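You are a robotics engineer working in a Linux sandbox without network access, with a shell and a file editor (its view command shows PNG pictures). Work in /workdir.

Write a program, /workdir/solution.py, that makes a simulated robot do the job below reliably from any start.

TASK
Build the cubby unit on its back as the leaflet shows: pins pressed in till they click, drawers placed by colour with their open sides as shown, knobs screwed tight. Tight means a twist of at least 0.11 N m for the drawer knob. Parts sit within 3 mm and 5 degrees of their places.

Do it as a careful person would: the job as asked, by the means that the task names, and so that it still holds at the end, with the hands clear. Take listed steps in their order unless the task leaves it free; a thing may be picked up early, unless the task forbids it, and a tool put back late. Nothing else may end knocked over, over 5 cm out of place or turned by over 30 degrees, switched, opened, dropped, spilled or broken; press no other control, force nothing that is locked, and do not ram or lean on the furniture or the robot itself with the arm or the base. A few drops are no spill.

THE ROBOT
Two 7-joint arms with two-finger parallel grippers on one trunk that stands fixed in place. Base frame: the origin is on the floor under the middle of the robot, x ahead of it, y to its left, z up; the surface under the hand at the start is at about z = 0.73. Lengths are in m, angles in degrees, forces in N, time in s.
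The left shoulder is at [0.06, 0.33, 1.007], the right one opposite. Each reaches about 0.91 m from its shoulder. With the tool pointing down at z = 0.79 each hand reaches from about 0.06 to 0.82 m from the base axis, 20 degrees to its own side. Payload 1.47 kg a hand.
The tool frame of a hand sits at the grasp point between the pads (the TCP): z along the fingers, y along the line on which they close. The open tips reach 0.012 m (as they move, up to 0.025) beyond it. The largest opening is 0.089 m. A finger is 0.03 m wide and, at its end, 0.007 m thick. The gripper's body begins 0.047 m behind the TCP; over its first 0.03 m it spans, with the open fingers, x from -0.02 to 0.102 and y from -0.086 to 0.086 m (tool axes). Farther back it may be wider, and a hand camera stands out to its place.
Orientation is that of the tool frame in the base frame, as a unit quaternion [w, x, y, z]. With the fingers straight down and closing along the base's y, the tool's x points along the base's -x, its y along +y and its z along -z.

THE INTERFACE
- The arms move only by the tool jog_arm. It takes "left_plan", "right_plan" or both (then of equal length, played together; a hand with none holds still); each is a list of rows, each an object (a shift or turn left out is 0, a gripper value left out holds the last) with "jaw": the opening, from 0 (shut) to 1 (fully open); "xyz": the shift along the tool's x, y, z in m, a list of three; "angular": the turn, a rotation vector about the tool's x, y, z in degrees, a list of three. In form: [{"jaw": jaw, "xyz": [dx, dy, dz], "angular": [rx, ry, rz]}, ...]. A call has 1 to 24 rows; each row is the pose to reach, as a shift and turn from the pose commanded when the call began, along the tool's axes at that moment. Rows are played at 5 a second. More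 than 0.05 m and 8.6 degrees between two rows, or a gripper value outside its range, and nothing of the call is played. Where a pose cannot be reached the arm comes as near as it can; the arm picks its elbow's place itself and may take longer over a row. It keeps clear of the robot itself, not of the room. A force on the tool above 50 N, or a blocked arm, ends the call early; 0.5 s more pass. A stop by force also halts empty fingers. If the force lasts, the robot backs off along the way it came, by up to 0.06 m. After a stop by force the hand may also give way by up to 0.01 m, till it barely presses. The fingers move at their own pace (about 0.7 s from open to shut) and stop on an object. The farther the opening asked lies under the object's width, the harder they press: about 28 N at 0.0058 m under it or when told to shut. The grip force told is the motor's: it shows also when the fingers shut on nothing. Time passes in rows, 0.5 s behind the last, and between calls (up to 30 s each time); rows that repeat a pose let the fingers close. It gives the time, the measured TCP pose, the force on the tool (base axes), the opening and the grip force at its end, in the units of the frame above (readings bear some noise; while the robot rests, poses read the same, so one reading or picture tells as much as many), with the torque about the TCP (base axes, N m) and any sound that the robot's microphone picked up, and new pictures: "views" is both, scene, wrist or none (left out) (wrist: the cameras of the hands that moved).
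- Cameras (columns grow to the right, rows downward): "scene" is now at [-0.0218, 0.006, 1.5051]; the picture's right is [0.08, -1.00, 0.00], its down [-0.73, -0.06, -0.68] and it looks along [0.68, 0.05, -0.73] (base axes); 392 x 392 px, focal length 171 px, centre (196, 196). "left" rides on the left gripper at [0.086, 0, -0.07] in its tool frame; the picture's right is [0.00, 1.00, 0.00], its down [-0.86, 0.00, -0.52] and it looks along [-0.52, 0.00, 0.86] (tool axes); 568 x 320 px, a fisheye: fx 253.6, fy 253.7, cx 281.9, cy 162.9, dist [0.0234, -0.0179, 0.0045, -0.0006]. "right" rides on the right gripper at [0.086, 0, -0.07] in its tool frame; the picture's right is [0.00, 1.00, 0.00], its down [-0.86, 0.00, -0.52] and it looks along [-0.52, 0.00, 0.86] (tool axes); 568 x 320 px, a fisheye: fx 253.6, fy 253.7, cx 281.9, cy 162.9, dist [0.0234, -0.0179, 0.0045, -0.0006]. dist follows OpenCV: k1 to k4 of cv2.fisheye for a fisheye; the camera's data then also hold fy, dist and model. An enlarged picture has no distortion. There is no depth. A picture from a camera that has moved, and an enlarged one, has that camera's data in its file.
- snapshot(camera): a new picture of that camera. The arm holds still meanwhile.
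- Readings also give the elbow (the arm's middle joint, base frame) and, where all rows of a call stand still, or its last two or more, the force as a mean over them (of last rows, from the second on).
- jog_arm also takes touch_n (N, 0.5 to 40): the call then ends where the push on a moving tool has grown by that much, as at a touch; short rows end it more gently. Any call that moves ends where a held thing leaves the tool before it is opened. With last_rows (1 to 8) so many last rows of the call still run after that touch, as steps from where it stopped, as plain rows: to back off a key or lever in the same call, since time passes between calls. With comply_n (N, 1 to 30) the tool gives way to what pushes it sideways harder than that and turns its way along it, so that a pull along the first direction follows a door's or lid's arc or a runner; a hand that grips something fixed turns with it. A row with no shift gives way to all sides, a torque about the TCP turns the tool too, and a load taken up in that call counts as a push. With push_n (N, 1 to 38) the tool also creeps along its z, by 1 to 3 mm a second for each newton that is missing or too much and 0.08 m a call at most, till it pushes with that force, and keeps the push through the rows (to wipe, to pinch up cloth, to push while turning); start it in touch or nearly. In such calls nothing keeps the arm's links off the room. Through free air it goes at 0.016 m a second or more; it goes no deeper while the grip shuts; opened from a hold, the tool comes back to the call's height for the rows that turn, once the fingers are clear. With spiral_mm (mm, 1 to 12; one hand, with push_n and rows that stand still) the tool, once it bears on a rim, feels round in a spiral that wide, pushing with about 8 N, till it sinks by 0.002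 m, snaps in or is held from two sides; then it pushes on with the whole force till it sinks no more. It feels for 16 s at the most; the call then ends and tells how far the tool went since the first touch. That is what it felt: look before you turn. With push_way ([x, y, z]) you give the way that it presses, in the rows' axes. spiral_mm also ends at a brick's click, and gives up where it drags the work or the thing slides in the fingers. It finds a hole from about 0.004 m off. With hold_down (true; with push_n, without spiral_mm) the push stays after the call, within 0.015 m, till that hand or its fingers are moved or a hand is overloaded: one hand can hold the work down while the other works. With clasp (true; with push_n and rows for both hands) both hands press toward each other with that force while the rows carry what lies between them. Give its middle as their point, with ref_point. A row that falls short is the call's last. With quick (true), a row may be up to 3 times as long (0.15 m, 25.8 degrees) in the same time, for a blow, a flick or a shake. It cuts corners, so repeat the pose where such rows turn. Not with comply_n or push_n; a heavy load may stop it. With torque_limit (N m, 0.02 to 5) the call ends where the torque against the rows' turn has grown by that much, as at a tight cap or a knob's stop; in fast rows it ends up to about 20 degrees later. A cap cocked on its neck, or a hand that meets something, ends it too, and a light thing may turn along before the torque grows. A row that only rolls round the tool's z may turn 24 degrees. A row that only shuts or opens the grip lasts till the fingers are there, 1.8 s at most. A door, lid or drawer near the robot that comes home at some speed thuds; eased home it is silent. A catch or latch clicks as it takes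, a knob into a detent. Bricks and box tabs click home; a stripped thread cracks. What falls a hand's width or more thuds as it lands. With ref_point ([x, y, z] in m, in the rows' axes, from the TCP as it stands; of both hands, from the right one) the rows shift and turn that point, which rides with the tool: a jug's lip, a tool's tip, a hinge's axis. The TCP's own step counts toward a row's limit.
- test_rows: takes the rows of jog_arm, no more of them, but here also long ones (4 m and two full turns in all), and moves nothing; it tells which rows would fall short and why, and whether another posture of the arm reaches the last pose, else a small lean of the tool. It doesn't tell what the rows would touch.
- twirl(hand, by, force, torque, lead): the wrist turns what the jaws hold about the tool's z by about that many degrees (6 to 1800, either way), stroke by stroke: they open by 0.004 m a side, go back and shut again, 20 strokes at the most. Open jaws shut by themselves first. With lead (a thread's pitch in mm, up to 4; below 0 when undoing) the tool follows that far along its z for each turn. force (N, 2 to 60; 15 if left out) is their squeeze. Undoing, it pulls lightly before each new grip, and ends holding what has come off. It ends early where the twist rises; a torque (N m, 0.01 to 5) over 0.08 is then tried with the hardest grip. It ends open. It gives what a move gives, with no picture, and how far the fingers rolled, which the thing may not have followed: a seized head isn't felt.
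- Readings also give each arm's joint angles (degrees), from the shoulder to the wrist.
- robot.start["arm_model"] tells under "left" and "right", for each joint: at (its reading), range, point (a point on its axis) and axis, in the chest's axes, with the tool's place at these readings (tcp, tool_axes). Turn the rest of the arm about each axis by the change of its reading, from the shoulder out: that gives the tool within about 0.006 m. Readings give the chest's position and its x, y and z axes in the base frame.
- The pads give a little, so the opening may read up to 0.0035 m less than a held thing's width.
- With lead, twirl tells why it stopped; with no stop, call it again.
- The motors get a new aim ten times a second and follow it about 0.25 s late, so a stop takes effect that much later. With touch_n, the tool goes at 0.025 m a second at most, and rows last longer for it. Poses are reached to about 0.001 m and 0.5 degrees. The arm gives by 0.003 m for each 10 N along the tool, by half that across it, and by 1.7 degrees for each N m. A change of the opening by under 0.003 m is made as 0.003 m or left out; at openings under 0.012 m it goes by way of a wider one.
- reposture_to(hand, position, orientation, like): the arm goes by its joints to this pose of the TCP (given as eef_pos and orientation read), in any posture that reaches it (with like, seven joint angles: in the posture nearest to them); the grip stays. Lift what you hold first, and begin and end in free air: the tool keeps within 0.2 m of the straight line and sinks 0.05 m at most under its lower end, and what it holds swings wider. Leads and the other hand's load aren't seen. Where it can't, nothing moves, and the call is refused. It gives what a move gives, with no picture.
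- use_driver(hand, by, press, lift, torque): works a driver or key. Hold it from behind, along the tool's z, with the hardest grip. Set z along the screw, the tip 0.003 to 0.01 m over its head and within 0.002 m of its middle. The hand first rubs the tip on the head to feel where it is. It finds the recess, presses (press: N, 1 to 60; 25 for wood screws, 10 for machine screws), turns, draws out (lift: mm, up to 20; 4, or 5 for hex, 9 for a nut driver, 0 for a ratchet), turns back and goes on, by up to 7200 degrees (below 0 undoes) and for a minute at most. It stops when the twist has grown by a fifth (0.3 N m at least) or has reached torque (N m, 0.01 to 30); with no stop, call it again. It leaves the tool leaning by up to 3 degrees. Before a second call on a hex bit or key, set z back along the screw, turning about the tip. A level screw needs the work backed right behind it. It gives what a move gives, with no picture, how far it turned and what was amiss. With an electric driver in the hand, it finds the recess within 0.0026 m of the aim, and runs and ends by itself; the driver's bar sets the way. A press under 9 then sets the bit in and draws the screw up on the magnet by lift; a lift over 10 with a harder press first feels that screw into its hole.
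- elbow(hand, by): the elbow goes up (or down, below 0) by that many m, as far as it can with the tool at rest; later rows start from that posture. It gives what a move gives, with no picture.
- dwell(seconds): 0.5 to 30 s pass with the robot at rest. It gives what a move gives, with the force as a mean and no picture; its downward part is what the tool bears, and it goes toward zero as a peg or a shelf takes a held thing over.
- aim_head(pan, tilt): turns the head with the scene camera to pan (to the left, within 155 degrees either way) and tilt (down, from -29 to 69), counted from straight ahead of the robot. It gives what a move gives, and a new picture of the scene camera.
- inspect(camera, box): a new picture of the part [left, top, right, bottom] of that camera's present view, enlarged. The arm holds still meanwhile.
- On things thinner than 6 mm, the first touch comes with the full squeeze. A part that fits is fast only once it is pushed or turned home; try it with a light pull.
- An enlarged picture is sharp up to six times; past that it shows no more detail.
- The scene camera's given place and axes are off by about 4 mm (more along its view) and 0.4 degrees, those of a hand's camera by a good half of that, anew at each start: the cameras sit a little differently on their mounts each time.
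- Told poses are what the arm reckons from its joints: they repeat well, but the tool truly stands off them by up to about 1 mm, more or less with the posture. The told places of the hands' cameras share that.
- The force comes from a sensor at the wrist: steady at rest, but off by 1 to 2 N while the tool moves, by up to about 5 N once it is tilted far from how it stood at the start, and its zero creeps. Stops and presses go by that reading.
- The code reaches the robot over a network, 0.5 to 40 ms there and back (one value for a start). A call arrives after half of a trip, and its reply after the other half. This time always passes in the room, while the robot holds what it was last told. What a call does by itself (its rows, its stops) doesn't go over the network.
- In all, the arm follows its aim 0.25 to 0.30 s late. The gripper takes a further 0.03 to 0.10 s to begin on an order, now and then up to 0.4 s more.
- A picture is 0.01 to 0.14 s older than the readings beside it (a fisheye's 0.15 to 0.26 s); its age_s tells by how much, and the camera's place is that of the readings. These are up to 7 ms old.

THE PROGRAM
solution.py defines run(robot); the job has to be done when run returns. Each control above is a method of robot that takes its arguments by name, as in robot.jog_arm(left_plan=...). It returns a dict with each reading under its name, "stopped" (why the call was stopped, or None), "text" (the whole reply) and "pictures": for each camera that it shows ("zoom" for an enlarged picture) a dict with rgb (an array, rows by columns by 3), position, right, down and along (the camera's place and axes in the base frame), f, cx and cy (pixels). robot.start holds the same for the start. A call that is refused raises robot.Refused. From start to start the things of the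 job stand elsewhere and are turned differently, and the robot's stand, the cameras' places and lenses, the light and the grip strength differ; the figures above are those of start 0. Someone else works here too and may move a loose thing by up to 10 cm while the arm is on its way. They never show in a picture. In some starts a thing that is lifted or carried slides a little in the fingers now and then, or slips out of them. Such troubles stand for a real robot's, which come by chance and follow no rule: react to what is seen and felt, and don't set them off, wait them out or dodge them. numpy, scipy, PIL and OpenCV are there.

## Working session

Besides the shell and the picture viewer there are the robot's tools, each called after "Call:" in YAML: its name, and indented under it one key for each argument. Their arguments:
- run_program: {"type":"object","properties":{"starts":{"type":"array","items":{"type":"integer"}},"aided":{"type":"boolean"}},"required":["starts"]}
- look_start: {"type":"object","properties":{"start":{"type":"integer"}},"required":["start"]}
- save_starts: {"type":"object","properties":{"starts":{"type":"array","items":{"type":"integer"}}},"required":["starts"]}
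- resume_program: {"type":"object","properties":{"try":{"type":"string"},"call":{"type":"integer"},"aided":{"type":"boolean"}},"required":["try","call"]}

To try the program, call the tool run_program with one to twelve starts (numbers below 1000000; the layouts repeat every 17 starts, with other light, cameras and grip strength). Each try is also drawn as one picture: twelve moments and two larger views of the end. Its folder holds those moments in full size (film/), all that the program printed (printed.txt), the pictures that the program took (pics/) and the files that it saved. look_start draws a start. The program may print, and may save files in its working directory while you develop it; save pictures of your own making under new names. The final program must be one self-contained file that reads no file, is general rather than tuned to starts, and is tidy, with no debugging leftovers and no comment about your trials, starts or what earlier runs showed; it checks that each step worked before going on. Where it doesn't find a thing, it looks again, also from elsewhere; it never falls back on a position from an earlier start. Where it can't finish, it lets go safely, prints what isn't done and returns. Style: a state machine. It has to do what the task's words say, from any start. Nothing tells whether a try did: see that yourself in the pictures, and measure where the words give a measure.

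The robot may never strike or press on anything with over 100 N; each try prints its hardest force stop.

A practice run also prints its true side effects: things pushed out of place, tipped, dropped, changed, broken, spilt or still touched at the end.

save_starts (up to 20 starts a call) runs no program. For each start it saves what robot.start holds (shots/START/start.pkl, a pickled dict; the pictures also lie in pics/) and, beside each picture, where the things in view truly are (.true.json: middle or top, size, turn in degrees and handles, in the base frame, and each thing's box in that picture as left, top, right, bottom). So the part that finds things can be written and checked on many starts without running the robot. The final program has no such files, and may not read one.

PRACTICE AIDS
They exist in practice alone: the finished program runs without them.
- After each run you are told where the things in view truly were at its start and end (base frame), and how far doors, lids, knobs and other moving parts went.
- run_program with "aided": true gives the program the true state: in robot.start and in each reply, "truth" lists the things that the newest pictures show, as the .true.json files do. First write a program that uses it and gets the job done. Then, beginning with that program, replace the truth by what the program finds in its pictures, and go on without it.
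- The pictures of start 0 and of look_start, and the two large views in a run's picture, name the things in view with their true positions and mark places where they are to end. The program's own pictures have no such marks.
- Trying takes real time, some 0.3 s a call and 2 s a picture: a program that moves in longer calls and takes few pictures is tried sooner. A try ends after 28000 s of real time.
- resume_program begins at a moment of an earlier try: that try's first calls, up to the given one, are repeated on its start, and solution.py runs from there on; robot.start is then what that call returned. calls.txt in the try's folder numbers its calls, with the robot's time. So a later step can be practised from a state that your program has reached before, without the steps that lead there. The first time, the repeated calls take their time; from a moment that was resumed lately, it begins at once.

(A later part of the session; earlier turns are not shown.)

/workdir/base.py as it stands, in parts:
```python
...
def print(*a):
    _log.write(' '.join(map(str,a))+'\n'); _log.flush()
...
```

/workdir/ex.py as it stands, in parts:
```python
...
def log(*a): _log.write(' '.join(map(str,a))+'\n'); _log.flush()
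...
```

Call:
run_program:
  starts: [0,2,3,4,5,6,8,9,10,11,12,13]
  aided: true

```text
start 0: the program ran to its end; ended at 136 s after 80 calls; force stops 0; side effects: none; picture: runs/011_start0/film.png
truly, at the start (base frame, m): side panel middle [0.44, 0.27, 0.781], turned 0.0 degrees; side panel middle [0.5, 0.27, 0.781], turned 0.0 degrees; shelf board middle [0.56, 0.3, 0.777], turned -90.0 degrees; shelf board middle [0.62, 0.3, 0.777], turned -90.0 degrees; shelf board middle [0.68, 0.3, 0.777], turned -90.0 degrees; divider middle [0.43, 0.095, 0.781], turned 0.0 degrees; divider middle [0.43, 0.0, 0.781], turned 0.0 degrees; divider middle [0.43, -0.095, 0.781], turned 0.0 degrees; small red drawer middle [0.805, -0.258, 0.756], turned 91.0 degrees; small yellow drawer middle [0.58, -0.305, 0.786], turned -95.0 degrees; small blue drawer middle [0.627, -0.192, 0.786], turned 92.0 degrees; small green drawer middle [0.553, -0.22, 0.786], turned -68.0 degrees; drawer knob middle [0.495, -0.195, 0.753], turned -90.0 degrees; locking pin middle [0.443, -0.156, 0.766], turned -131.0 degrees; drawer knob middle [0.495, -0.251, 0.753], turned -90.0 degrees; locking pin middle [0.399, -0.24, 0.766], turned -117.0 degrees
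truly, at the end (base frame, m): side panel middle [0.59, -0.1, 0.785], turned 90.0 degrees; side panel middle [0.589, 0.1, 0.785], turned 90.0 degrees; shelf board middle [0.526, 0.0, 0.789], turned -90.0 degrees; shelf board middle [0.59, 0.001, 0.789], turned -90.0 degrees; shelf board middle [0.654, 0.0, 0.789], turned -90.0 degrees; divider middle [0.43, 0.095, 0.781], turned 0.0 degrees; divider middle [0.43, 0.0, 0.781], turned 0.0 degrees; divider middle [0.43, -0.095, 0.781], turned 0.0 degrees; small red drawer middle [0.805, -0.258, 0.756], turned 91.0 degrees; small yellow drawer middle [0.58, -0.305, 0.786], turned -95.0 degrees; small blue drawer middle [0.627, -0.192, 0.786], turned 92.0 degrees; small green drawer middle [0.553, -0.22, 0.786], turned -68.0 degrees; drawer knob middle [0.495, -0.195, 0.753], turned -90.0 degrees; locking pin middle [0.443, -0.156, 0.766], turned -131.0 degrees; drawer knob middle [0.495, -0.251, 0.753], turned -90.0 degrees; locking pin middle [0.399, -0.24, 0.766], turned -117.0 degrees

start 2: the program ran to its end; ended at 54 s after 36 calls; force stops 0; side effects: none; picture: runs/011_start2/film.png
truly, at the start (base frame, m): side panel middle [0.44, 0.27, 0.781], turned 0.0 degrees; side panel middle [0.5, 0.27, 0.781], turned 0.0 degrees; shelf board middle [0.56, 0.3, 0.777], turned -90.0 degrees; shelf board middle [0.62, 0.3, 0.777], turned -90.0 degrees; shelf board middle [0.68, 0.3, 0.777], turned -90.0 degrees; divider middle [0.43, 0.095, 0.781], turned 0.0 degrees; divider middle [0.43, 0.0, 0.781], turned 0.0 degrees; divider middle [0.43, -0.095, 0.781], turned 0.0 degrees; small red drawer middle [0.712, -0.313, 0.786], turned -153.0 degrees; small yellow drawer middle [0.623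, -0.355, 0.786], turned -95.0 degrees; small blue drawer middle [0.682, -0.203, 0.786], turned 171.0 degrees; small green drawer middle [0.594, -0.248, 0.786], turned 83.0 degrees; drawer knob middle [0.495, -0.195, 0.753], turned -90.0 degrees; locking pin middle [0.418, -0.159, 0.766], turned -5.0 degrees; drawer knob middle [0.495, -0.251, 0.753], turned -90.0 degrees; locking pin middle [0.455, -0.25, 0.766], turned 37.0 degrees
truly, at the end (base frame, m): side panel middle [0.546, -0.002, 0.793], turned 69.0 degrees; side panel middle [0.5, 0.27, 0.781], turned 0.0 degrees; shelf board middle [0.56, 0.3, 0.777], turned -90.0 degrees; shelf board middle [0.62, 0.3, 0.777], turned -90.0 degrees; shelf board middle [0.68, 0.3, 0.777], turned -90.0 degrees; divider middle [0.43, 0.095, 0.781], turned 0.0 degrees; divider middle [0.43, 0.0, 0.781], turned 0.0 degrees; divider middle [0.43, -0.095, 0.781], turned 0.0 degrees; small red drawer middle [0.712, -0.313, 0.786], turned -153.0 degrees; small yellow drawer middle [0.623, -0.355, 0.786], turned -95.0 degrees; small blue drawer middle [0.682, -0.203, 0.786], turned 171.0 degrees; small green drawer middle [0.594, -0.248, 0.786], turned 83.0 degrees; drawer knob middle [0.495, -0.195, 0.753], turned -90.0 degrees; locking pin middle [0.418, -0.159, 0.766], turned -5.0 degrees; drawer knob middle [0.495, -0.251, 0.753], turned -90.0 degrees; locking pin middle [0.455, -0.25, 0.766], turned 37.0 degrees

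start 3: the program ran to its end; ended at 120 s after 79 calls; force stops 0; side effects: none; picture: runs/011_start3/film.png
truly, at the start (base frame, m): side panel middle [0.44, 0.22, 0.781], turned 0.0 degrees; side panel middle [0.5, 0.22, 0.781], turned 0.0 degrees; shelf board middle [0.56, 0.25, 0.777], turned -90.0 degrees; shelf board middle [0.62, 0.25, 0.777], turned -90.0 degrees; shelf board middle [0.68, 0.25, 0.777], turned -90.0 degrees; divider middle [0.43, 0.045, 0.781], turned 0.0 degrees; divider middle [0.43, -0.05, 0.781], turned 0.0 degrees; divider middle [0.43, -0.145, 0.781], turned 0.0 degrees; small red drawer middle [0.694, -0.385, 0.786], turned 94.0 degrees; small yellow drawer middle [0.58, -0.355, 0.786], turned -95.0 degrees; small blue drawer middle [0.653, -0.261, 0.786], turned -21.0 degrees; small green drawer middle [0.551, -0.269, 0.786], turned -172.0 degrees; drawer knob middle [0.495, -0.245, 0.753], turned -90.0 degrees; locking pin middle [0.385, -0.165, 0.766], turned 123.0 degrees; drawer knob middle [0.473, -0.302, 0.753], turned 162.0 degrees; locking pin middle [0.396, -0.309, 0.766], turned -47.0 degrees
truly, at the end (base frame, m): side panel middle [0.59, -0.15, 0.785], turned 90.0 degrees; side panel middle [0.59, 0.05, 0.785], turned 90.0 degrees; shelf board middle [0.526, -0.05, 0.789], turned -90.0 degrees; shelf board middle [0.59, -0.05, 0.789], turned -90.0 degrees; shelf board middle [0.654, -0.051, 0.789], turned -90.0 degrees; divider middle [0.43, 0.045, 0.781], turned 0.0 degrees; divider middle [0.43, -0.05, 0.781], turned 0.0 degrees; divider middle [0.43, -0.145, 0.781], turned 0.0 degrees; small red drawer middle [0.694, -0.385, 0.786], turned 94.0 degrees; small yellow drawer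 middle [0.58, -0.355, 0.786], turned -95.0 degrees; small blue drawer middle [0.653, -0.261, 0.786], turned -21.0 degrees; small green drawer middle [0.551, -0.269, 0.786], turned -172.0 degrees; drawer knob middle [0.495, -0.245, 0.753], turned -90.0 degrees; locking pin middle [0.385, -0.165, 0.766], turned 123.0 degrees; drawer knob middle [0.473, -0.302, 0.753], turned 162.0 degrees; locking pin middle [0.396, -0.309, 0.766], turned -47.0 degrees

start 4: the program ran to its end; ended at 53 s after 36 calls; force stops 0; side effects: none; picture: runs/011_start4/film.png
truly, at the start (base frame, m): side panel middle [0.39, 0.27, 0.781], turned 0.0 degrees; side panel middle [0.45, 0.27, 0.781], turned 0.0 degrees; shelf board middle [0.51, 0.3, 0.777], turned -90.0 degrees; shelf board middle [0.57, 0.3, 0.777], turned -90.0 degrees; shelf board middle [0.63, 0.3, 0.777], turned -90.0 degrees; divider middle [0.38, 0.095, 0.781], turned 0.0 degrees; divider middle [0.38, 0.0, 0.781], turned 0.0 degrees; divider middle [0.38, -0.095, 0.781], turned 0.0 degrees; small red drawer middle [0.612, -0.342, 0.786], turned -13.0 degrees; small yellow drawer middle [0.53, -0.305, 0.786], turned -95.0 degrees; small blue drawer middle [0.601, -0.199, 0.786], turned 20.0 degrees; small green drawer middle [0.506, -0.2, 0.786], turned 110.0 degrees; drawer knob middle [0.417, -0.203, 0.753], turned 107.0 degrees; locking pin middle [0.305, -0.226, 0.754], turned -83.0 degrees; drawer knob middle [0.445, -0.251, 0.753], turned -90.0 degrees; locking pin middle [0.339, -0.248, 0.766], turned 178.0 degrees
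truly, at the end (base frame, m): side panel middle [0.509, -0.036, 0.793], turned 75.0 degrees; side panel middle [0.45, 0.27, 0.781], turned 0.0 degrees; shelf board middle [0.51, 0.3, 0.777], turned -90.0 degrees; shelf board middle [0.57, 0.3, 0.777], turned -90.0 degrees; shelf board middle [0.63, 0.3, 0.777], turned -90.0 degrees; divider middle [0.38, 0.095, 0.781], turned 0.0 degrees; divider middle [0.38, 0.0, 0.781], turned 0.0 degrees; divider middle [0.38, -0.095, 0.781], turned 0.0 degrees; small red drawer middle [0.612, -0.342, 0.786], turned -13.0 degrees; small yellow drawer middle [0.53, -0.305, 0.786], turned -95.0 degrees; small blue drawer middle [0.601, -0.199, 0.786], turned 20.0 degrees; small green drawer middle [0.506, -0.2, 0.786], turned 110.0 degrees; drawer knob middle [0.417, -0.203, 0.753], turned 107.0 degrees; locking pin middle [0.305, -0.226, 0.754], turned -83.0 degrees; drawer knob middle [0.445, -0.251, 0.753], turned -90.0 degrees; locking pin middle [0.339, -0.248, 0.766], turned 178.0 degrees

start 5: the program ran to its end; ended at 117 s after 79 calls; force stops 0; side effects: none; picture: runs/011_start5/film.png
truly, at the start (base frame, m): side panel middle [0.34, 0.32, 0.781], turned 0.0 degrees; side panel middle [0.4, 0.32, 0.781], turned 0.0 degrees; shelf board middle [0.46, 0.35, 0.777], turned -90.0 degrees; shelf board middle [0.52, 0.35, 0.777], turned -90.0 degrees; shelf board middle [0.58, 0.35, 0.777], turned -90.0 degrees; divider middle [0.33, 0.145, 0.781], turned 0.0 degrees; divider middle [0.33, 0.05, 0.781], turned 0.0 degrees; divider middle [0.33, -0.045, 0.781], turned 0.0 degrees; small red drawer middle [0.565, -0.276, 0.786], turned 99.0 degrees; small yellow drawer middle [0.482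, -0.265, 0.786], turned -107.0 degrees; small blue drawer middle [0.595, -0.156, 0.786], turned -72.0 degrees; small green drawer middle [0.484, -0.136, 0.786], turned 147.0 degrees; drawer knob middle [0.42, -0.14, 0.753], turned -114.0 degrees; locking pin middle [0.291, -0.162, 0.766], turned 17.0 degrees; drawer knob middle [0.382, -0.196, 0.753], turned 50.0 degrees; locking pin middle [0.33, -0.193, 0.77], turned -90.0 degrees
truly, at the end (base frame, m): side panel middle [0.49, -0.05, 0.785], turned 90.0 degrees; side panel middle [0.49, 0.15, 0.785], turned 90.0 degrees; shelf board middle [0.427, 0.05, 0.789], turned -90.0 degrees; shelf board middle [0.491, 0.05, 0.789], turned -90.0 degrees; shelf board middle [0.554, 0.05, 0.789], turned -90.0 degrees; divider middle [0.33, 0.145, 0.781], turned 0.0 degrees; divider middle [0.33, 0.05, 0.781], turned 0.0 degrees; divider middle [0.33, -0.045, 0.781], turned 0.0 degrees; small red drawer middle [0.565, -0.276, 0.786], turned 99.0 degrees; small yellow drawer middle [0.482, -0.265, 0.786], turned -107.0 degrees; small blue drawer middle [0.595, -0.156, 0.786], turned -72.0 degrees; small green drawer middle [0.484, -0.136, 0.786], turned 147.0 degrees; drawer knob middle [0.42, -0.14, 0.753], turned -114.0 degrees; locking pin middle [0.291, -0.162, 0.766], turned 17.0 degrees; drawer knob middle [0.382, -0.196, 0.753], turned 50.0 degrees; locking pin middle [0.33, -0.193, 0.77], turned -90.0 degrees

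start 6: the program ran to its end; ended at 116 s after 79 calls; force stops 0; side effects: none; picture: runs/011_start6/film.png
truly, at the start (base frame, m): side panel middle [0.34, 0.17, 0.781], turned 0.0 degrees; side panel middle [0.4, 0.17, 0.781], turned 0.0 degrees; shelf board middle [0.46, 0.2, 0.777], turned -90.0 degrees; shelf board middle [0.52, 0.2, 0.777], turned -90.0 degrees; shelf board middle [0.58, 0.2, 0.777], turned -90.0 degrees; divider middle [0.33, -0.005, 0.781], turned 0.0 degrees; divider middle [0.33, -0.1, 0.781], turned 0.0 degrees; divider middle [0.33, -0.195, 0.781], turned 0.0 degrees; small red drawer middle [0.607, -0.401, 0.786], turned -56.0 degrees; small yellow drawer middle [0.48, -0.405, 0.786], turned -95.0 degrees; small blue drawer middle [0.57, -0.315, 0.786], turned -100.0 degrees; small green drawer middle [0.499, -0.305, 0.786], turned 83.0 degrees; drawer knob middle [0.42, -0.271, 0.753], turned -26.0 degrees; locking pin middle [0.294, -0.245, 0.766], turned -58.0 degrees; drawer knob middle [0.421, -0.373, 0.753], turned 2.0 degrees; locking pin middle [0.281, -0.365, 0.766], turned -91.0 degrees
truly, at the end (base frame, m): side panel middle [0.49, -0.2, 0.785], turned 90.0 degrees; side panel middle [0.49, 0.0, 0.785], turned 90.0 degrees; shelf board middle [0.426, -0.1, 0.789], turned -90.0 degrees; shelf board middle [0.491, -0.1, 0.789], turned -90.0 degrees; shelf board middle [0.554, -0.1, 0.789], turned -90.0 degrees; divider middle [0.33, -0.005, 0.781], turned 0.0 degrees; divider middle [0.33, -0.1, 0.781], turned 0.0 degrees; divider middle [0.33, -0.195, 0.781], turned 0.0 degrees; small red drawer middle [0.607, -0.401, 0.786], turned -56.0 degrees; small yellow drawer middle [0.48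, -0.405, 0.786], turned -95.0 degrees; small blue drawer middle [0.57, -0.315, 0.786], turned -100.0 degrees; small green drawer middle [0.499, -0.305, 0.786], turned 83.0 degrees; drawer knob middle [0.42, -0.271, 0.753], turned -26.0 degrees; locking pin middle [0.294, -0.245, 0.766], turned -58.0 degrees; drawer knob middle [0.421, -0.373, 0.753], turned 2.0 degrees; locking pin middle [0.281, -0.365, 0.766], turned -91.0 degrees

start 8: the program ran to its end; ended at 116 s after 79 calls; force stops 0; side effects: none; picture: runs/011_start8/film.png
truly, at the start (base frame, m): side panel middle [0.34, 0.32, 0.781], turned 0.0 degrees; side panel middle [0.4, 0.32, 0.781], turned 0.0 degrees; shelf board middle [0.46, 0.35, 0.777], turned -90.0 degrees; shelf board middle [0.52, 0.35, 0.777], turned -90.0 degrees; shelf board middle [0.58, 0.35, 0.777], turned -90.0 degrees; divider middle [0.33, 0.145, 0.781], turned 0.0 degrees; divider middle [0.33, 0.05, 0.781], turned 0.0 degrees; divider middle [0.33, -0.045, 0.781], turned 0.0 degrees; small red drawer middle [0.699, -0.239, 0.756], turned 132.0 degrees; small yellow drawer middle [0.538, -0.304, 0.786], turned 65.0 degrees; small blue drawer middle [0.57, -0.165, 0.786], turned -100.0 degrees; small green drawer middle [0.491, -0.123, 0.786], turned 35.0 degrees; drawer knob middle [0.392, -0.127, 0.753], turned -4.0 degrees; locking pin middle [0.345, -0.122, 0.766], turned 92.0 degrees; drawer knob middle [0.445, -0.196, 0.753], turned -21.0 degrees; locking pin middle [0.283, -0.176, 0.766], turned 119.0 degrees
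truly, at the end (base frame, m): side panel middle [0.49, -0.05, 0.785], turned 90.0 degrees; side panel middle [0.49, 0.15, 0.785], turned 90.0 degrees; shelf board middle [0.426, 0.05, 0.789], turned -90.0 degrees; shelf board middle [0.49, 0.05, 0.789], turned -90.0 degrees; shelf board middle [0.554, 0.05, 0.789], turned -90.0 degrees; divider middle [0.33, 0.145, 0.781], turned 0.0 degrees; divider middle [0.33, 0.05, 0.781], turned 0.0 degrees; divider middle [0.33, -0.045, 0.781], turned 0.0 degrees; small red drawer middle [0.699, -0.239, 0.756], turned 132.0 degrees; small yellow drawer middle [0.538, -0.304, 0.786], turned 65.0 degrees; small blue drawer middle [0.57, -0.165, 0.786], turned -100.0 degrees; small green drawer middle [0.491, -0.123, 0.786], turned 35.0 degrees; drawer knob middle [0.392, -0.127, 0.753], turned -4.0 degrees; locking pin middle [0.345, -0.122, 0.766], turned 92.0 degrees; drawer knob middle [0.445, -0.196, 0.753], turned -21.0 degrees; locking pin middle [0.283, -0.176, 0.766], turned 119.0 degrees

start 9: the program ran to its end; ended at 126 s after 81 calls; force stops 0; side effects: none; picture: runs/011_start9/film.png
truly, at the start (base frame, m): side panel middle [0.34, 0.17, 0.781], turned 0.0 degrees; side panel middle [0.4, 0.17, 0.781], turned 0.0 degrees; shelf board middle [0.46, 0.2, 0.777], turned -90.0 degrees; shelf board middle [0.52, 0.2, 0.777], turned -90.0 degrees; shelf board middle [0.58, 0.2, 0.777], turned -90.0 degrees; divider middle [0.33, -0.005, 0.781], turned 0.0 degrees; divider middle [0.33, -0.1, 0.781], turned 0.0 degrees; divider middle [0.33, -0.195, 0.781], turned 0.0 degrees; small red drawer middle [0.584, -0.435, 0.786], turned 149.0 degrees; small yellow drawer middle [0.479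, -0.477, 0.786], turned -66.0 degrees; small blue drawer middle [0.57, -0.315, 0.786], turned -100.0 degrees; small green drawer middle [0.48, -0.315, 0.786], turned -82.0 degrees; drawer knob middle [0.395, -0.295, 0.753], turned -90.0 degrees; locking pin middle [0.302, -0.265, 0.766], turned -56.0 degrees; drawer knob middle [0.395, -0.351, 0.753], turned -90.0 degrees; locking pin middle [0.271, -0.353, 0.766], turned 10.0 degrees
truly, at the end (base frame, m): side panel middle [0.489, -0.2, 0.785], turned 90.0 degrees; side panel middle [0.489, 0.0, 0.785], turned 90.0 degrees; shelf board middle [0.425, -0.1, 0.789], turned -90.0 degrees; shelf board middle [0.49, -0.1, 0.789], turned -90.0 degrees; shelf board middle [0.553, -0.1, 0.789], turned -90.0 degrees; divider middle [0.33, -0.005, 0.781], turned 0.0 degrees; divider middle [0.33, -0.1, 0.781], turned 0.0 degrees; divider middle [0.33, -0.195, 0.781], turned 0.0 degrees; small red drawer middle [0.584, -0.435, 0.786], turned 150.0 degrees; small yellow drawer middle [0.479, -0.477, 0.786], turned -66.0 degrees; small blue drawer middle [0.57, -0.315, 0.786], turned -100.0 degrees; small green drawer middle [0.48, -0.315, 0.786], turned -82.0 degrees; drawer knob middle [0.395, -0.295, 0.753], turned -90.0 degrees; locking pin middle [0.302, -0.265, 0.766], turned -56.0 degrees; drawer knob middle [0.395, -0.351, 0.753], turned -90.0 degrees; locking pin middle [0.271, -0.353, 0.766], turned 10.0 degrees

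start 10: the program ran to its end; ended at 126 s after 81 calls; force stops 0; side effects: none; picture: runs/011_start10/film.png
truly, at the start (base frame, m): side panel middle [0.44, 0.22, 0.781], turned 0.0 degrees; side panel middle [0.5, 0.22, 0.781], turned 0.0 degrees; shelf board middle [0.56, 0.25, 0.777], turned -90.0 degrees; shelf board middle [0.62, 0.25, 0.777], turned -90.0 degrees; shelf board middle [0.68, 0.25, 0.777], turned -90.0 degrees; divider middle [0.43, 0.045, 0.781], turned 0.0 degrees; divider middle [0.43, -0.05, 0.781], turned 0.0 degrees; divider middle [0.43, -0.145, 0.781], turned 0.0 degrees; small red drawer middle [0.677, -0.384, 0.786], turned 18.0 degrees; small yellow drawer middle [0.562, -0.394, 0.786], turned 83.0 degrees; small blue drawer middle [0.706, -0.232, 0.786], turned 16.0 degrees; small green drawer middle [0.549, -0.257, 0.786], turned 177.0 degrees; drawer knob middle [0.469, -0.163, 0.753], turned -62.0 degrees; locking pin middle [0.399, -0.153, 0.766], turned -155.0 degrees; drawer knob middle [0.47, -0.32, 0.753], turned -93.0 degrees; locking pin middle [0.408, -0.287, 0.766], turned 24.0 degrees
truly, at the end (base frame, m): side panel middle [0.59, -0.15, 0.785], turned 90.0 degrees; side panel middle [0.59, 0.05, 0.785], turned 90.0 degrees; shelf board middle [0.527, -0.051, 0.789], turned -90.0 degrees; shelf board middle [0.591, -0.05, 0.789], turned -90.0 degrees; shelf board middle [0.655, -0.05, 0.789], turned -90.0 degrees; divider middle [0.43, 0.045, 0.781], turned 0.0 degrees; divider middle [0.43, -0.05, 0.781], turned 0.0 degrees; divider middle [0.43, -0.145, 0.781], turned 0.0 degrees; small red drawer middle [0.677, -0.384, 0.786], turned 18.0 degrees; small yellow drawer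 middle [0.562, -0.394, 0.786], turned 82.0 degrees; small blue drawer middle [0.706, -0.232, 0.786], turned 16.0 degrees; small green drawer middle [0.549, -0.257, 0.786], turned 177.0 degrees; drawer knob middle [0.469, -0.163, 0.753], turned -62.0 degrees; locking pin middle [0.399, -0.153, 0.766], turned -155.0 degrees; drawer knob middle [0.47, -0.32, 0.753], turned -93.0 degrees; locking pin middle [0.408, -0.287, 0.766], turned 24.0 degrees

start 11: the program ran to its end; ended at 115 s after 79 calls; force stops 0; side effects: none; picture: runs/011_start11/film.png
truly, at the start (base frame, m): side panel middle [0.44, 0.27, 0.781], turned 0.0 degrees; side panel middle [0.5, 0.27, 0.781], turned 0.0 degrees; shelf board middle [0.56, 0.3, 0.777], turned -90.0 degrees; shelf board middle [0.62, 0.3, 0.777], turned -90.0 degrees; shelf board middle [0.68, 0.3, 0.777], turned -90.0 degrees; divider middle [0.43, 0.095, 0.781], turned 0.0 degrees; divider middle [0.43, 0.0, 0.781], turned 0.0 degrees; divider middle [0.43, -0.095, 0.781], turned 0.0 degrees; small red drawer middle [0.799, -0.304, 0.756], turned -123.0 degrees; small yellow drawer middle [0.567, -0.305, 0.786], turned 106.0 degrees; small blue drawer middle [0.634, -0.172, 0.786], turned -70.0 degrees; small green drawer middle [0.553, -0.218, 0.786], turned -106.0 degrees; drawer knob middle [0.495, -0.195, 0.753], turned -90.0 degrees; locking pin middle [0.457, -0.183, 0.766], turned -157.0 degrees; drawer knob middle [0.495, -0.251, 0.753], turned -90.0 degrees; locking pin middle [0.43, -0.243, 0.77], turned -90.0 degrees
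truly, at the end (base frame, m): side panel middle [0.59, -0.1, 0.785], turned 90.0 degrees; side panel middle [0.59, 0.1, 0.785], turned 90.0 degrees; shelf board middle [0.526, 0.0, 0.789], turned -90.0 degrees; shelf board middle [0.59, 0.0, 0.789], turned -90.0 degrees; shelf board middle [0.654, 0.0, 0.789], turned -90.0 degrees; divider middle [0.43, 0.095, 0.781], turned 0.0 degrees; divider middle [0.43, 0.0, 0.781], turned 0.0 degrees; divider middle [0.43, -0.095, 0.781], turned 0.0 degrees; small red drawer middle [0.799, -0.304, 0.756], turned -123.0 degrees; small yellow drawer middle [0.567, -0.305, 0.786], turned 106.0 degrees; small blue drawer middle [0.634, -0.172, 0.786], turned -70.0 degrees; small green drawer middle [0.553, -0.218, 0.786], turned -106.0 degrees; drawer knob middle [0.495, -0.195, 0.753], turned -90.0 degrees; locking pin middle [0.457, -0.183, 0.766], turned -157.0 degrees; drawer knob middle [0.495, -0.251, 0.753], turned -90.0 degrees; locking pin middle [0.43, -0.243, 0.77], turned -90.0 degrees

start 12: the program ran to its end; ended at 134 s after 83 calls; force stops 0; side effects: none; picture: runs/011_start12/film.png
truly, at the start (base frame, m): side panel middle [0.39, 0.22, 0.781], turned 0.0 degrees; side panel middle [0.45, 0.22, 0.781], turned 0.0 degrees; shelf board middle [0.51, 0.25, 0.777], turned -90.0 degrees; shelf board middle [0.57, 0.25, 0.777], turned -90.0 degrees; shelf board middle [0.63, 0.25, 0.777], turned -90.0 degrees; divider middle [0.38, 0.045, 0.781], turned 0.0 degrees; divider middle [0.38, -0.05, 0.781], turned 0.0 degrees; divider middle [0.38, -0.145, 0.781], turned 0.0 degrees; small red drawer middle [0.603, -0.363, 0.786], turned -178.0 degrees; small yellow drawer middle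 [0.53, -0.355, 0.786], turned -95.0 degrees; small blue drawer middle [0.619, -0.214, 0.786], turned 2.0 degrees; small green drawer middle [0.536, -0.244, 0.786], turned -146.0 degrees; drawer knob middle [0.445, -0.245, 0.753], turned -90.0 degrees; locking pin middle [0.428, -0.175, 0.766], turned 177.0 degrees; drawer knob middle [0.459, -0.283, 0.753], turned 83.0 degrees; locking pin middle [0.344, -0.303, 0.766], turned -121.0 degrees
truly, at the end (base frame, m): side panel middle [0.541, -0.15, 0.785], turned 90.0 degrees; side panel middle [0.54, 0.05, 0.785], turned 90.0 degrees; shelf board middle [0.477, -0.051, 0.789], turned -90.0 degrees; shelf board middle [0.54, -0.051, 0.789], turned -90.0 degrees; shelf board middle [0.604, -0.05, 0.789], turned -90.0 degrees; divider middle [0.38, 0.045, 0.781], turned 0.0 degrees; divider middle [0.38, -0.05, 0.781], turned 0.0 degrees; divider middle [0.38, -0.145, 0.781], turned 0.0 degrees; small red drawer middle [0.603, -0.363, 0.786], turned -179.0 degrees; small yellow drawer middle [0.53, -0.355, 0.786], turned -95.0 degrees; small blue drawer middle [0.619, -0.214, 0.786], turned 1.0 degrees; small green drawer middle [0.536, -0.244, 0.786], turned -146.0 degrees; drawer knob middle [0.445, -0.245, 0.753], turned -90.0 degrees; locking pin middle [0.428, -0.175, 0.766], turned 177.0 degrees; drawer knob middle [0.459, -0.283, 0.753], turned 83.0 degrees; locking pin middle [0.344, -0.303, 0.766], turned -121.0 degrees

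start 13: the program ran to its end; ended at 109 s after 76 calls; force stops 0; side effects: none; picture: runs/011_start13/film.png
truly, at the start (base frame, m): side panel middle [0.44, 0.22, 0.781], turned 0.0 degrees; side panel middle [0.5, 0.22, 0.781], turned 0.0 degrees; shelf board middle [0.56, 0.25, 0.777], turned -90.0 degrees; shelf board middle [0.62, 0.25, 0.777], turned -90.0 degrees; shelf board middle [0.68, 0.25, 0.777], turned -90.0 degrees; divider middle [0.43, 0.045, 0.781], turned 0.0 degrees; divider middle [0.43, -0.05, 0.781], turned 0.0 degrees; divider middle [0.43, -0.145, 0.781], turned 0.0 degrees; small red drawer middle [0.655, -0.372, 0.786], turned 7.0 degrees; small yellow drawer middle [0.58, -0.355, 0.786], turned -95.0 degrees; small blue drawer middle [0.691, -0.259, 0.786], turned 119.0 degrees; small green drawer middle [0.58, -0.265, 0.786], turned -82.0 degrees; drawer knob middle [0.508, -0.216, 0.753], turned -75.0 degrees; locking pin middle [0.446, -0.212, 0.766], turned 99.0 degrees; drawer knob middle [0.516, -0.303, 0.753], turned 0.0 degrees; locking pin middle [0.364, -0.273, 0.766], turned -1.0 degrees
truly, at the end (base frame, m): side panel middle [0.59, -0.15, 0.785], turned 90.0 degrees; side panel middle [0.59, 0.05, 0.785], turned 90.0 degrees; shelf board middle [0.526, -0.05, 0.789], turned -90.0 degrees; shelf board middle [0.591, -0.05, 0.789], turned -90.0 degrees; shelf board middle [0.679, 0.249, 0.777], turned -90.0 degrees; divider middle [0.43, 0.045, 0.781], turned 0.0 degrees; divider middle [0.43, -0.05, 0.781], turned 0.0 degrees; divider middle [0.43, -0.145, 0.781], turned 0.0 degrees; small red drawer middle [0.655, -0.372, 0.786], turned 7.0 degrees; small yellow drawer middle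 [0.58, -0.355, 0.786], turned -95.0 degrees; small blue drawer middle [0.691, -0.259, 0.786], turned 119.0 degrees; small green drawer middle [0.58, -0.265, 0.786], turned -82.0 degrees; drawer knob middle [0.508, -0.216, 0.753], turned -75.0 degrees; locking pin middle [0.446, -0.212, 0.766], turned 99.0 degrees; drawer knob middle [0.516, -0.303, 0.753], turned 0.0 degrees; locking pin middle [0.364, -0.273, 0.766], turned -1.0 degrees
```

```bash
cd /workdir; cat > sum1.py <<'E'
import sys,glob,re
for D in sorted(glob.glob(sys.argv[1])):
    print(D)
    out=[]
    for l in open(D+'/log.txt'):
        l=l.strip()
        if l.startswith('held'):
            m=re.search(r"\[\('(.*?)', \[(.*?)\], (.*?), (.*?)\)(.*)\] tcp \[(.*?)\]",l)
            if m:
                import numpy as np
                c=np.array(eval(m[2])); t=np.array(eval(m[6]))
                out.append(f"| held{((c-t)*1e3).round().astype(int).tolist()} t{m[4]} {m[5]}")
        elif l.startswith(('down','spiral')): out.append(l[:28].replace('None',''))
        elif l.startswith(('TROUBLE','after')): out.append('\n   '+l[:230])
        elif l.startswith(('hover','grip')) and '[]' not in l: out.append('\n   '+l[:200])
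    print('  ',' '.join(out))
E
python3 sum1.py 'runs/011*'
```

```text
runs/011_start0
   | held[0, 0, -34] t0  down [ 0.6 -0.2  0.8]  | held[0, 0, -34] t0  down [ 0.4 -0.1 -0.2]  | held[0, 1, -29] t0  down [ 0.6 -0.7 -0.8]  | held[0, 0, -29] t1  down [ 0.5 -0.7 -0.7]  
   grip 107.4 [('shelf board', [0.68, 0.3, 0.777], -90.0, 1)] tcp [0.6796, 0.2991, 0.8075] 0.012 | held[0, 2, -30] t0  down [ 0.9  0.1 45.8] stoppe spiral [-0.1 -1.2 -0.5] 
runs/011_start10
   
   grip 58.0 [('small yellow drawer', [0.562, -0.394, 0.786], 82.0, 0)] tcp [0.44, 0.22, 0.8143] 0.012 | held[0, 0, -33] t0  down [ 0.2  0.1 -1. ]  | held[1, -1, -37] t0 , ('small yellow drawer', [0.562, -0.394, 0.786], 83.0, 0) down [ 0.  -0.1  3.6] stoppe | held[1, 0, -30] t0  down [ 0.5 -0.6 -0. ]  | held[0, -1, -29] t0  down [ 0.6 -0.2 -1.1]  | held[0, 0, -30] t0  down [ 0.4  0.  -0.1] 
runs/011_start11
   | held[0, 0, -34] t0  down [0.7 0.  0.3]  | held[0, 0, -33] t1  down [ 0.4 -0.1 -0.8]  | held[0, 1, -30] t0  down [ 0.2 -0.2 -0.4]  | held[0, 1, -29] t0  down [-0.3 -0.6 -0.8]  | held[0, 0, -29] t0  down [ 0.5 -0.8 -1.3] 
runs/011_start12
   
   grip 57.5 [('small red drawer', [0.603, -0.363, 0.786], -179.0, 0), ('small blue drawer', [0.619, -0.214, 0.786], 1.0, 0)] tcp [0.3901, 0.2206, 0.8155] 0.0121 | held[2, 0, -34] t0  down [ 0.6 -0.6  7.8] stoppe spiral [-2.5 -0.1 -0.3] stop 
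   grip 77.3 [('side panel', [0.451, 0.22, 0.781], 0.0, 0), ('small red drawer', [0.603, -0.363, 0.786], -179.0, 0), ('small blue drawer', [0.619, -0.214, 0.786], 1.0, 0)] tcp [0.4502, 0.2205, 0.8151] 0. | held[2, 0, -34] t1  down [ 1.1 -0.9  7.9] stoppe spiral [-2.8  0.4 -0.2] stop 
   grip 96.1 [('shelf board', [0.511, 0.25, 0.777], -90.0, 0)] tcp [0.5102, 0.2503, 0.8069] 0.0121 | held[1, -1, -30] t1  down [-0.3 -0.4 -0.4]  | held[0, -1, -29] t0  down [-0.1  0.  -0.5]  
   grip 124.2 [('shelf board', [0.631, 0.25, 0.777], -90.0, 0)] tcp [0.6307, 0.2498, 0.8072] 0.0121 | held[1, 0, -30] t0  down [-0.3 -0.2 -0.1] 
runs/011_start13
   | held[0, 1, -34] t0  down [ 1.  -0.3 -0.6]  | held[0, 0, -32] t1  down [ 0.5 -0.5 -1.2]  | held[0, 1, -29] t0  down [ 0.5 -0.7 -0.9]  
   grip 92.9 [('shelf board', [0.619, 0.25, 0.777], -90.0, 1)] tcp [0.6198, 0.2494, 0.8067] 0.0121 | held[0, 1, -30] t0  down [ 0.8 -0.9 -0.1]  
   grip 107.0 [('shelf board', [0.679, 0.25, 0.777], -90.0, 0)] tcp [0.6794, 0.2501, 0.8061] 0.0121 
   TROUBLE the left hand did not get there: stopped in row 5 (left hand): the held thing left the tool; the commanded pose is now the measured one 0.0 asured one 
   after 108.8 [('shelf board', [0.679, 0.249, 0.777], -90.0, 0)] tcp [0.6783, 0.226, 0.9122] 0.0
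runs/011_start2
   
   TROUBLE the left hand did not get there: stopped in row 16 (left hand): the held thing left the tool; the commanded pose is now the measured one 0.0 asured one 
   after 53.6 [('side panel', [0.546, -0.002, 0.793], 69.0, 0)] tcp [0.5757, -0.0657, 0.9149] 0.0
runs/011_start3
   
   grip 51.2 [('side panel', [0.441, 0.22, 0.781], 0.0, 1)] tcp [0.4407, 0.2202, 0.8143] 0.0121 | held[1, 0, -34] t1  down [ 0.  -0.1 -0.6]  | held[0, 1, -34] t0  down [ 0.3 -0.1  0.1]  
   grip 80.0 [('shelf board', [0.56, 0.249, 0.777], -90.0, 0)] tcp [0.5604, 0.2495, 0.8062] 0.0121 | held[0, 0, -29] t0  down [ 0.5 -0.1 -0.6]  | held[0, 0, -30] t0  down [ 0.7  0.3 -0.8]  | held[1, 0, -30] t0  down [ 0.1 -0.1 -0.2] 
runs/011_start4
   
   TROUBLE the left hand did not get there: stopped in row 17 (left hand): the held thing left the tool; the commanded pose is now the measured one 0.0 asured one 
   after 53.2 [('side panel', [0.509, -0.036, 0.793], 75.0, 3)] tcp [0.5387, -0.0941, 0.9147] 0.0
runs/011_start5
   | held[0, 0, -33] t1  down [ 0.1 -0.6 -0.5]  
   grip 63.6 [('side panel', [0.399, 0.32, 0.781], 0.0, 0)] tcp [0.3989, 0.3197, 0.8149] 0.0118 | held[0, 1, -34] t1  down [ 0.5 -0.2 -0.1]  
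   grip 77.7 [('shelf board', [0.459, 0.35, 0.777], -90.0, 0)] tcp [0.4592, 0.3504, 0.8069] 0.0118 | held[0, 0, -30] t0  down [ 0.5 -0.5 -0.2]  | held[0, 1, -29] t0  down [ 0.7 -0.4 -0.5]  | held[0, 0, -29] t1  down [ 0.6 -0.1 -0.5] 
runs/011_start6
   | held[1, 1, -35] t1  down [ 0.  -0.3  0.1]  | held[0, 0, -36] t0  down [ 0.4 -0.4  2.2]  | held[1, 0, -30] t0  down [ 0.2 -0.2 -0.4]  | held[0, 0, -30] t0  down [ 0.7 -0.1 -0.4]  | held[0, 0, -29] t0  down [ 0.3 -0.3 -0.1] 
runs/011_start8
   | held[0, -1, -34] t1  down [ 0.5 -0.4  0.4]  
   grip 63.4 [('side panel', [0.4, 0.32, 0.781], 0.0, 1)] tcp [0.4003, 0.3204, 0.8145] 0.0121 | held[0, 0, -33] t0  down [ 0.  -0.3  5.4] stoppe | held[0, 0, -30] t0  down [ 0.3 -0.4  0.2]  | held[0, 0, -29] t0  down [ 0.2 -0.6 -0.9]  | held[0, 0, -29] t0  down [ 0.4 -0.6 -0.8] 
runs/011_start9
   
   grip 57.5 [('small red drawer', [0.584, -0.435, 0.786], 150.0, 0)] tcp [0.3403, 0.1698, 0.8153] 0.0119 | held[-1, 0, -35] t1  down [ 0.4 -0.1  1.1]  | held[-1, 0, -33] t1  down [ 0.5 -0.2 -0.7]  
   grip 85.5 [('shelf board', [0.459, 0.2, 0.777], -90.0, 0)] tcp [0.4595, 0.2, 0.8069] 0.0119 | held[0, 0, -30] t0  down [ 0.3 -0.7  0.1]  | held[-1, 0, -29] t0  down [ 0.9 -0.1 -0.6]  
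   grip 115.9 [('shelf board', [0.579, 0.2, 0.777], -90.0, 0)] tcp [0.5797, 0.2002, 0.8063] 0.0119 | held[-1, 0, -30] t0  down [ 0.6 -0.3 -0.3] 
```

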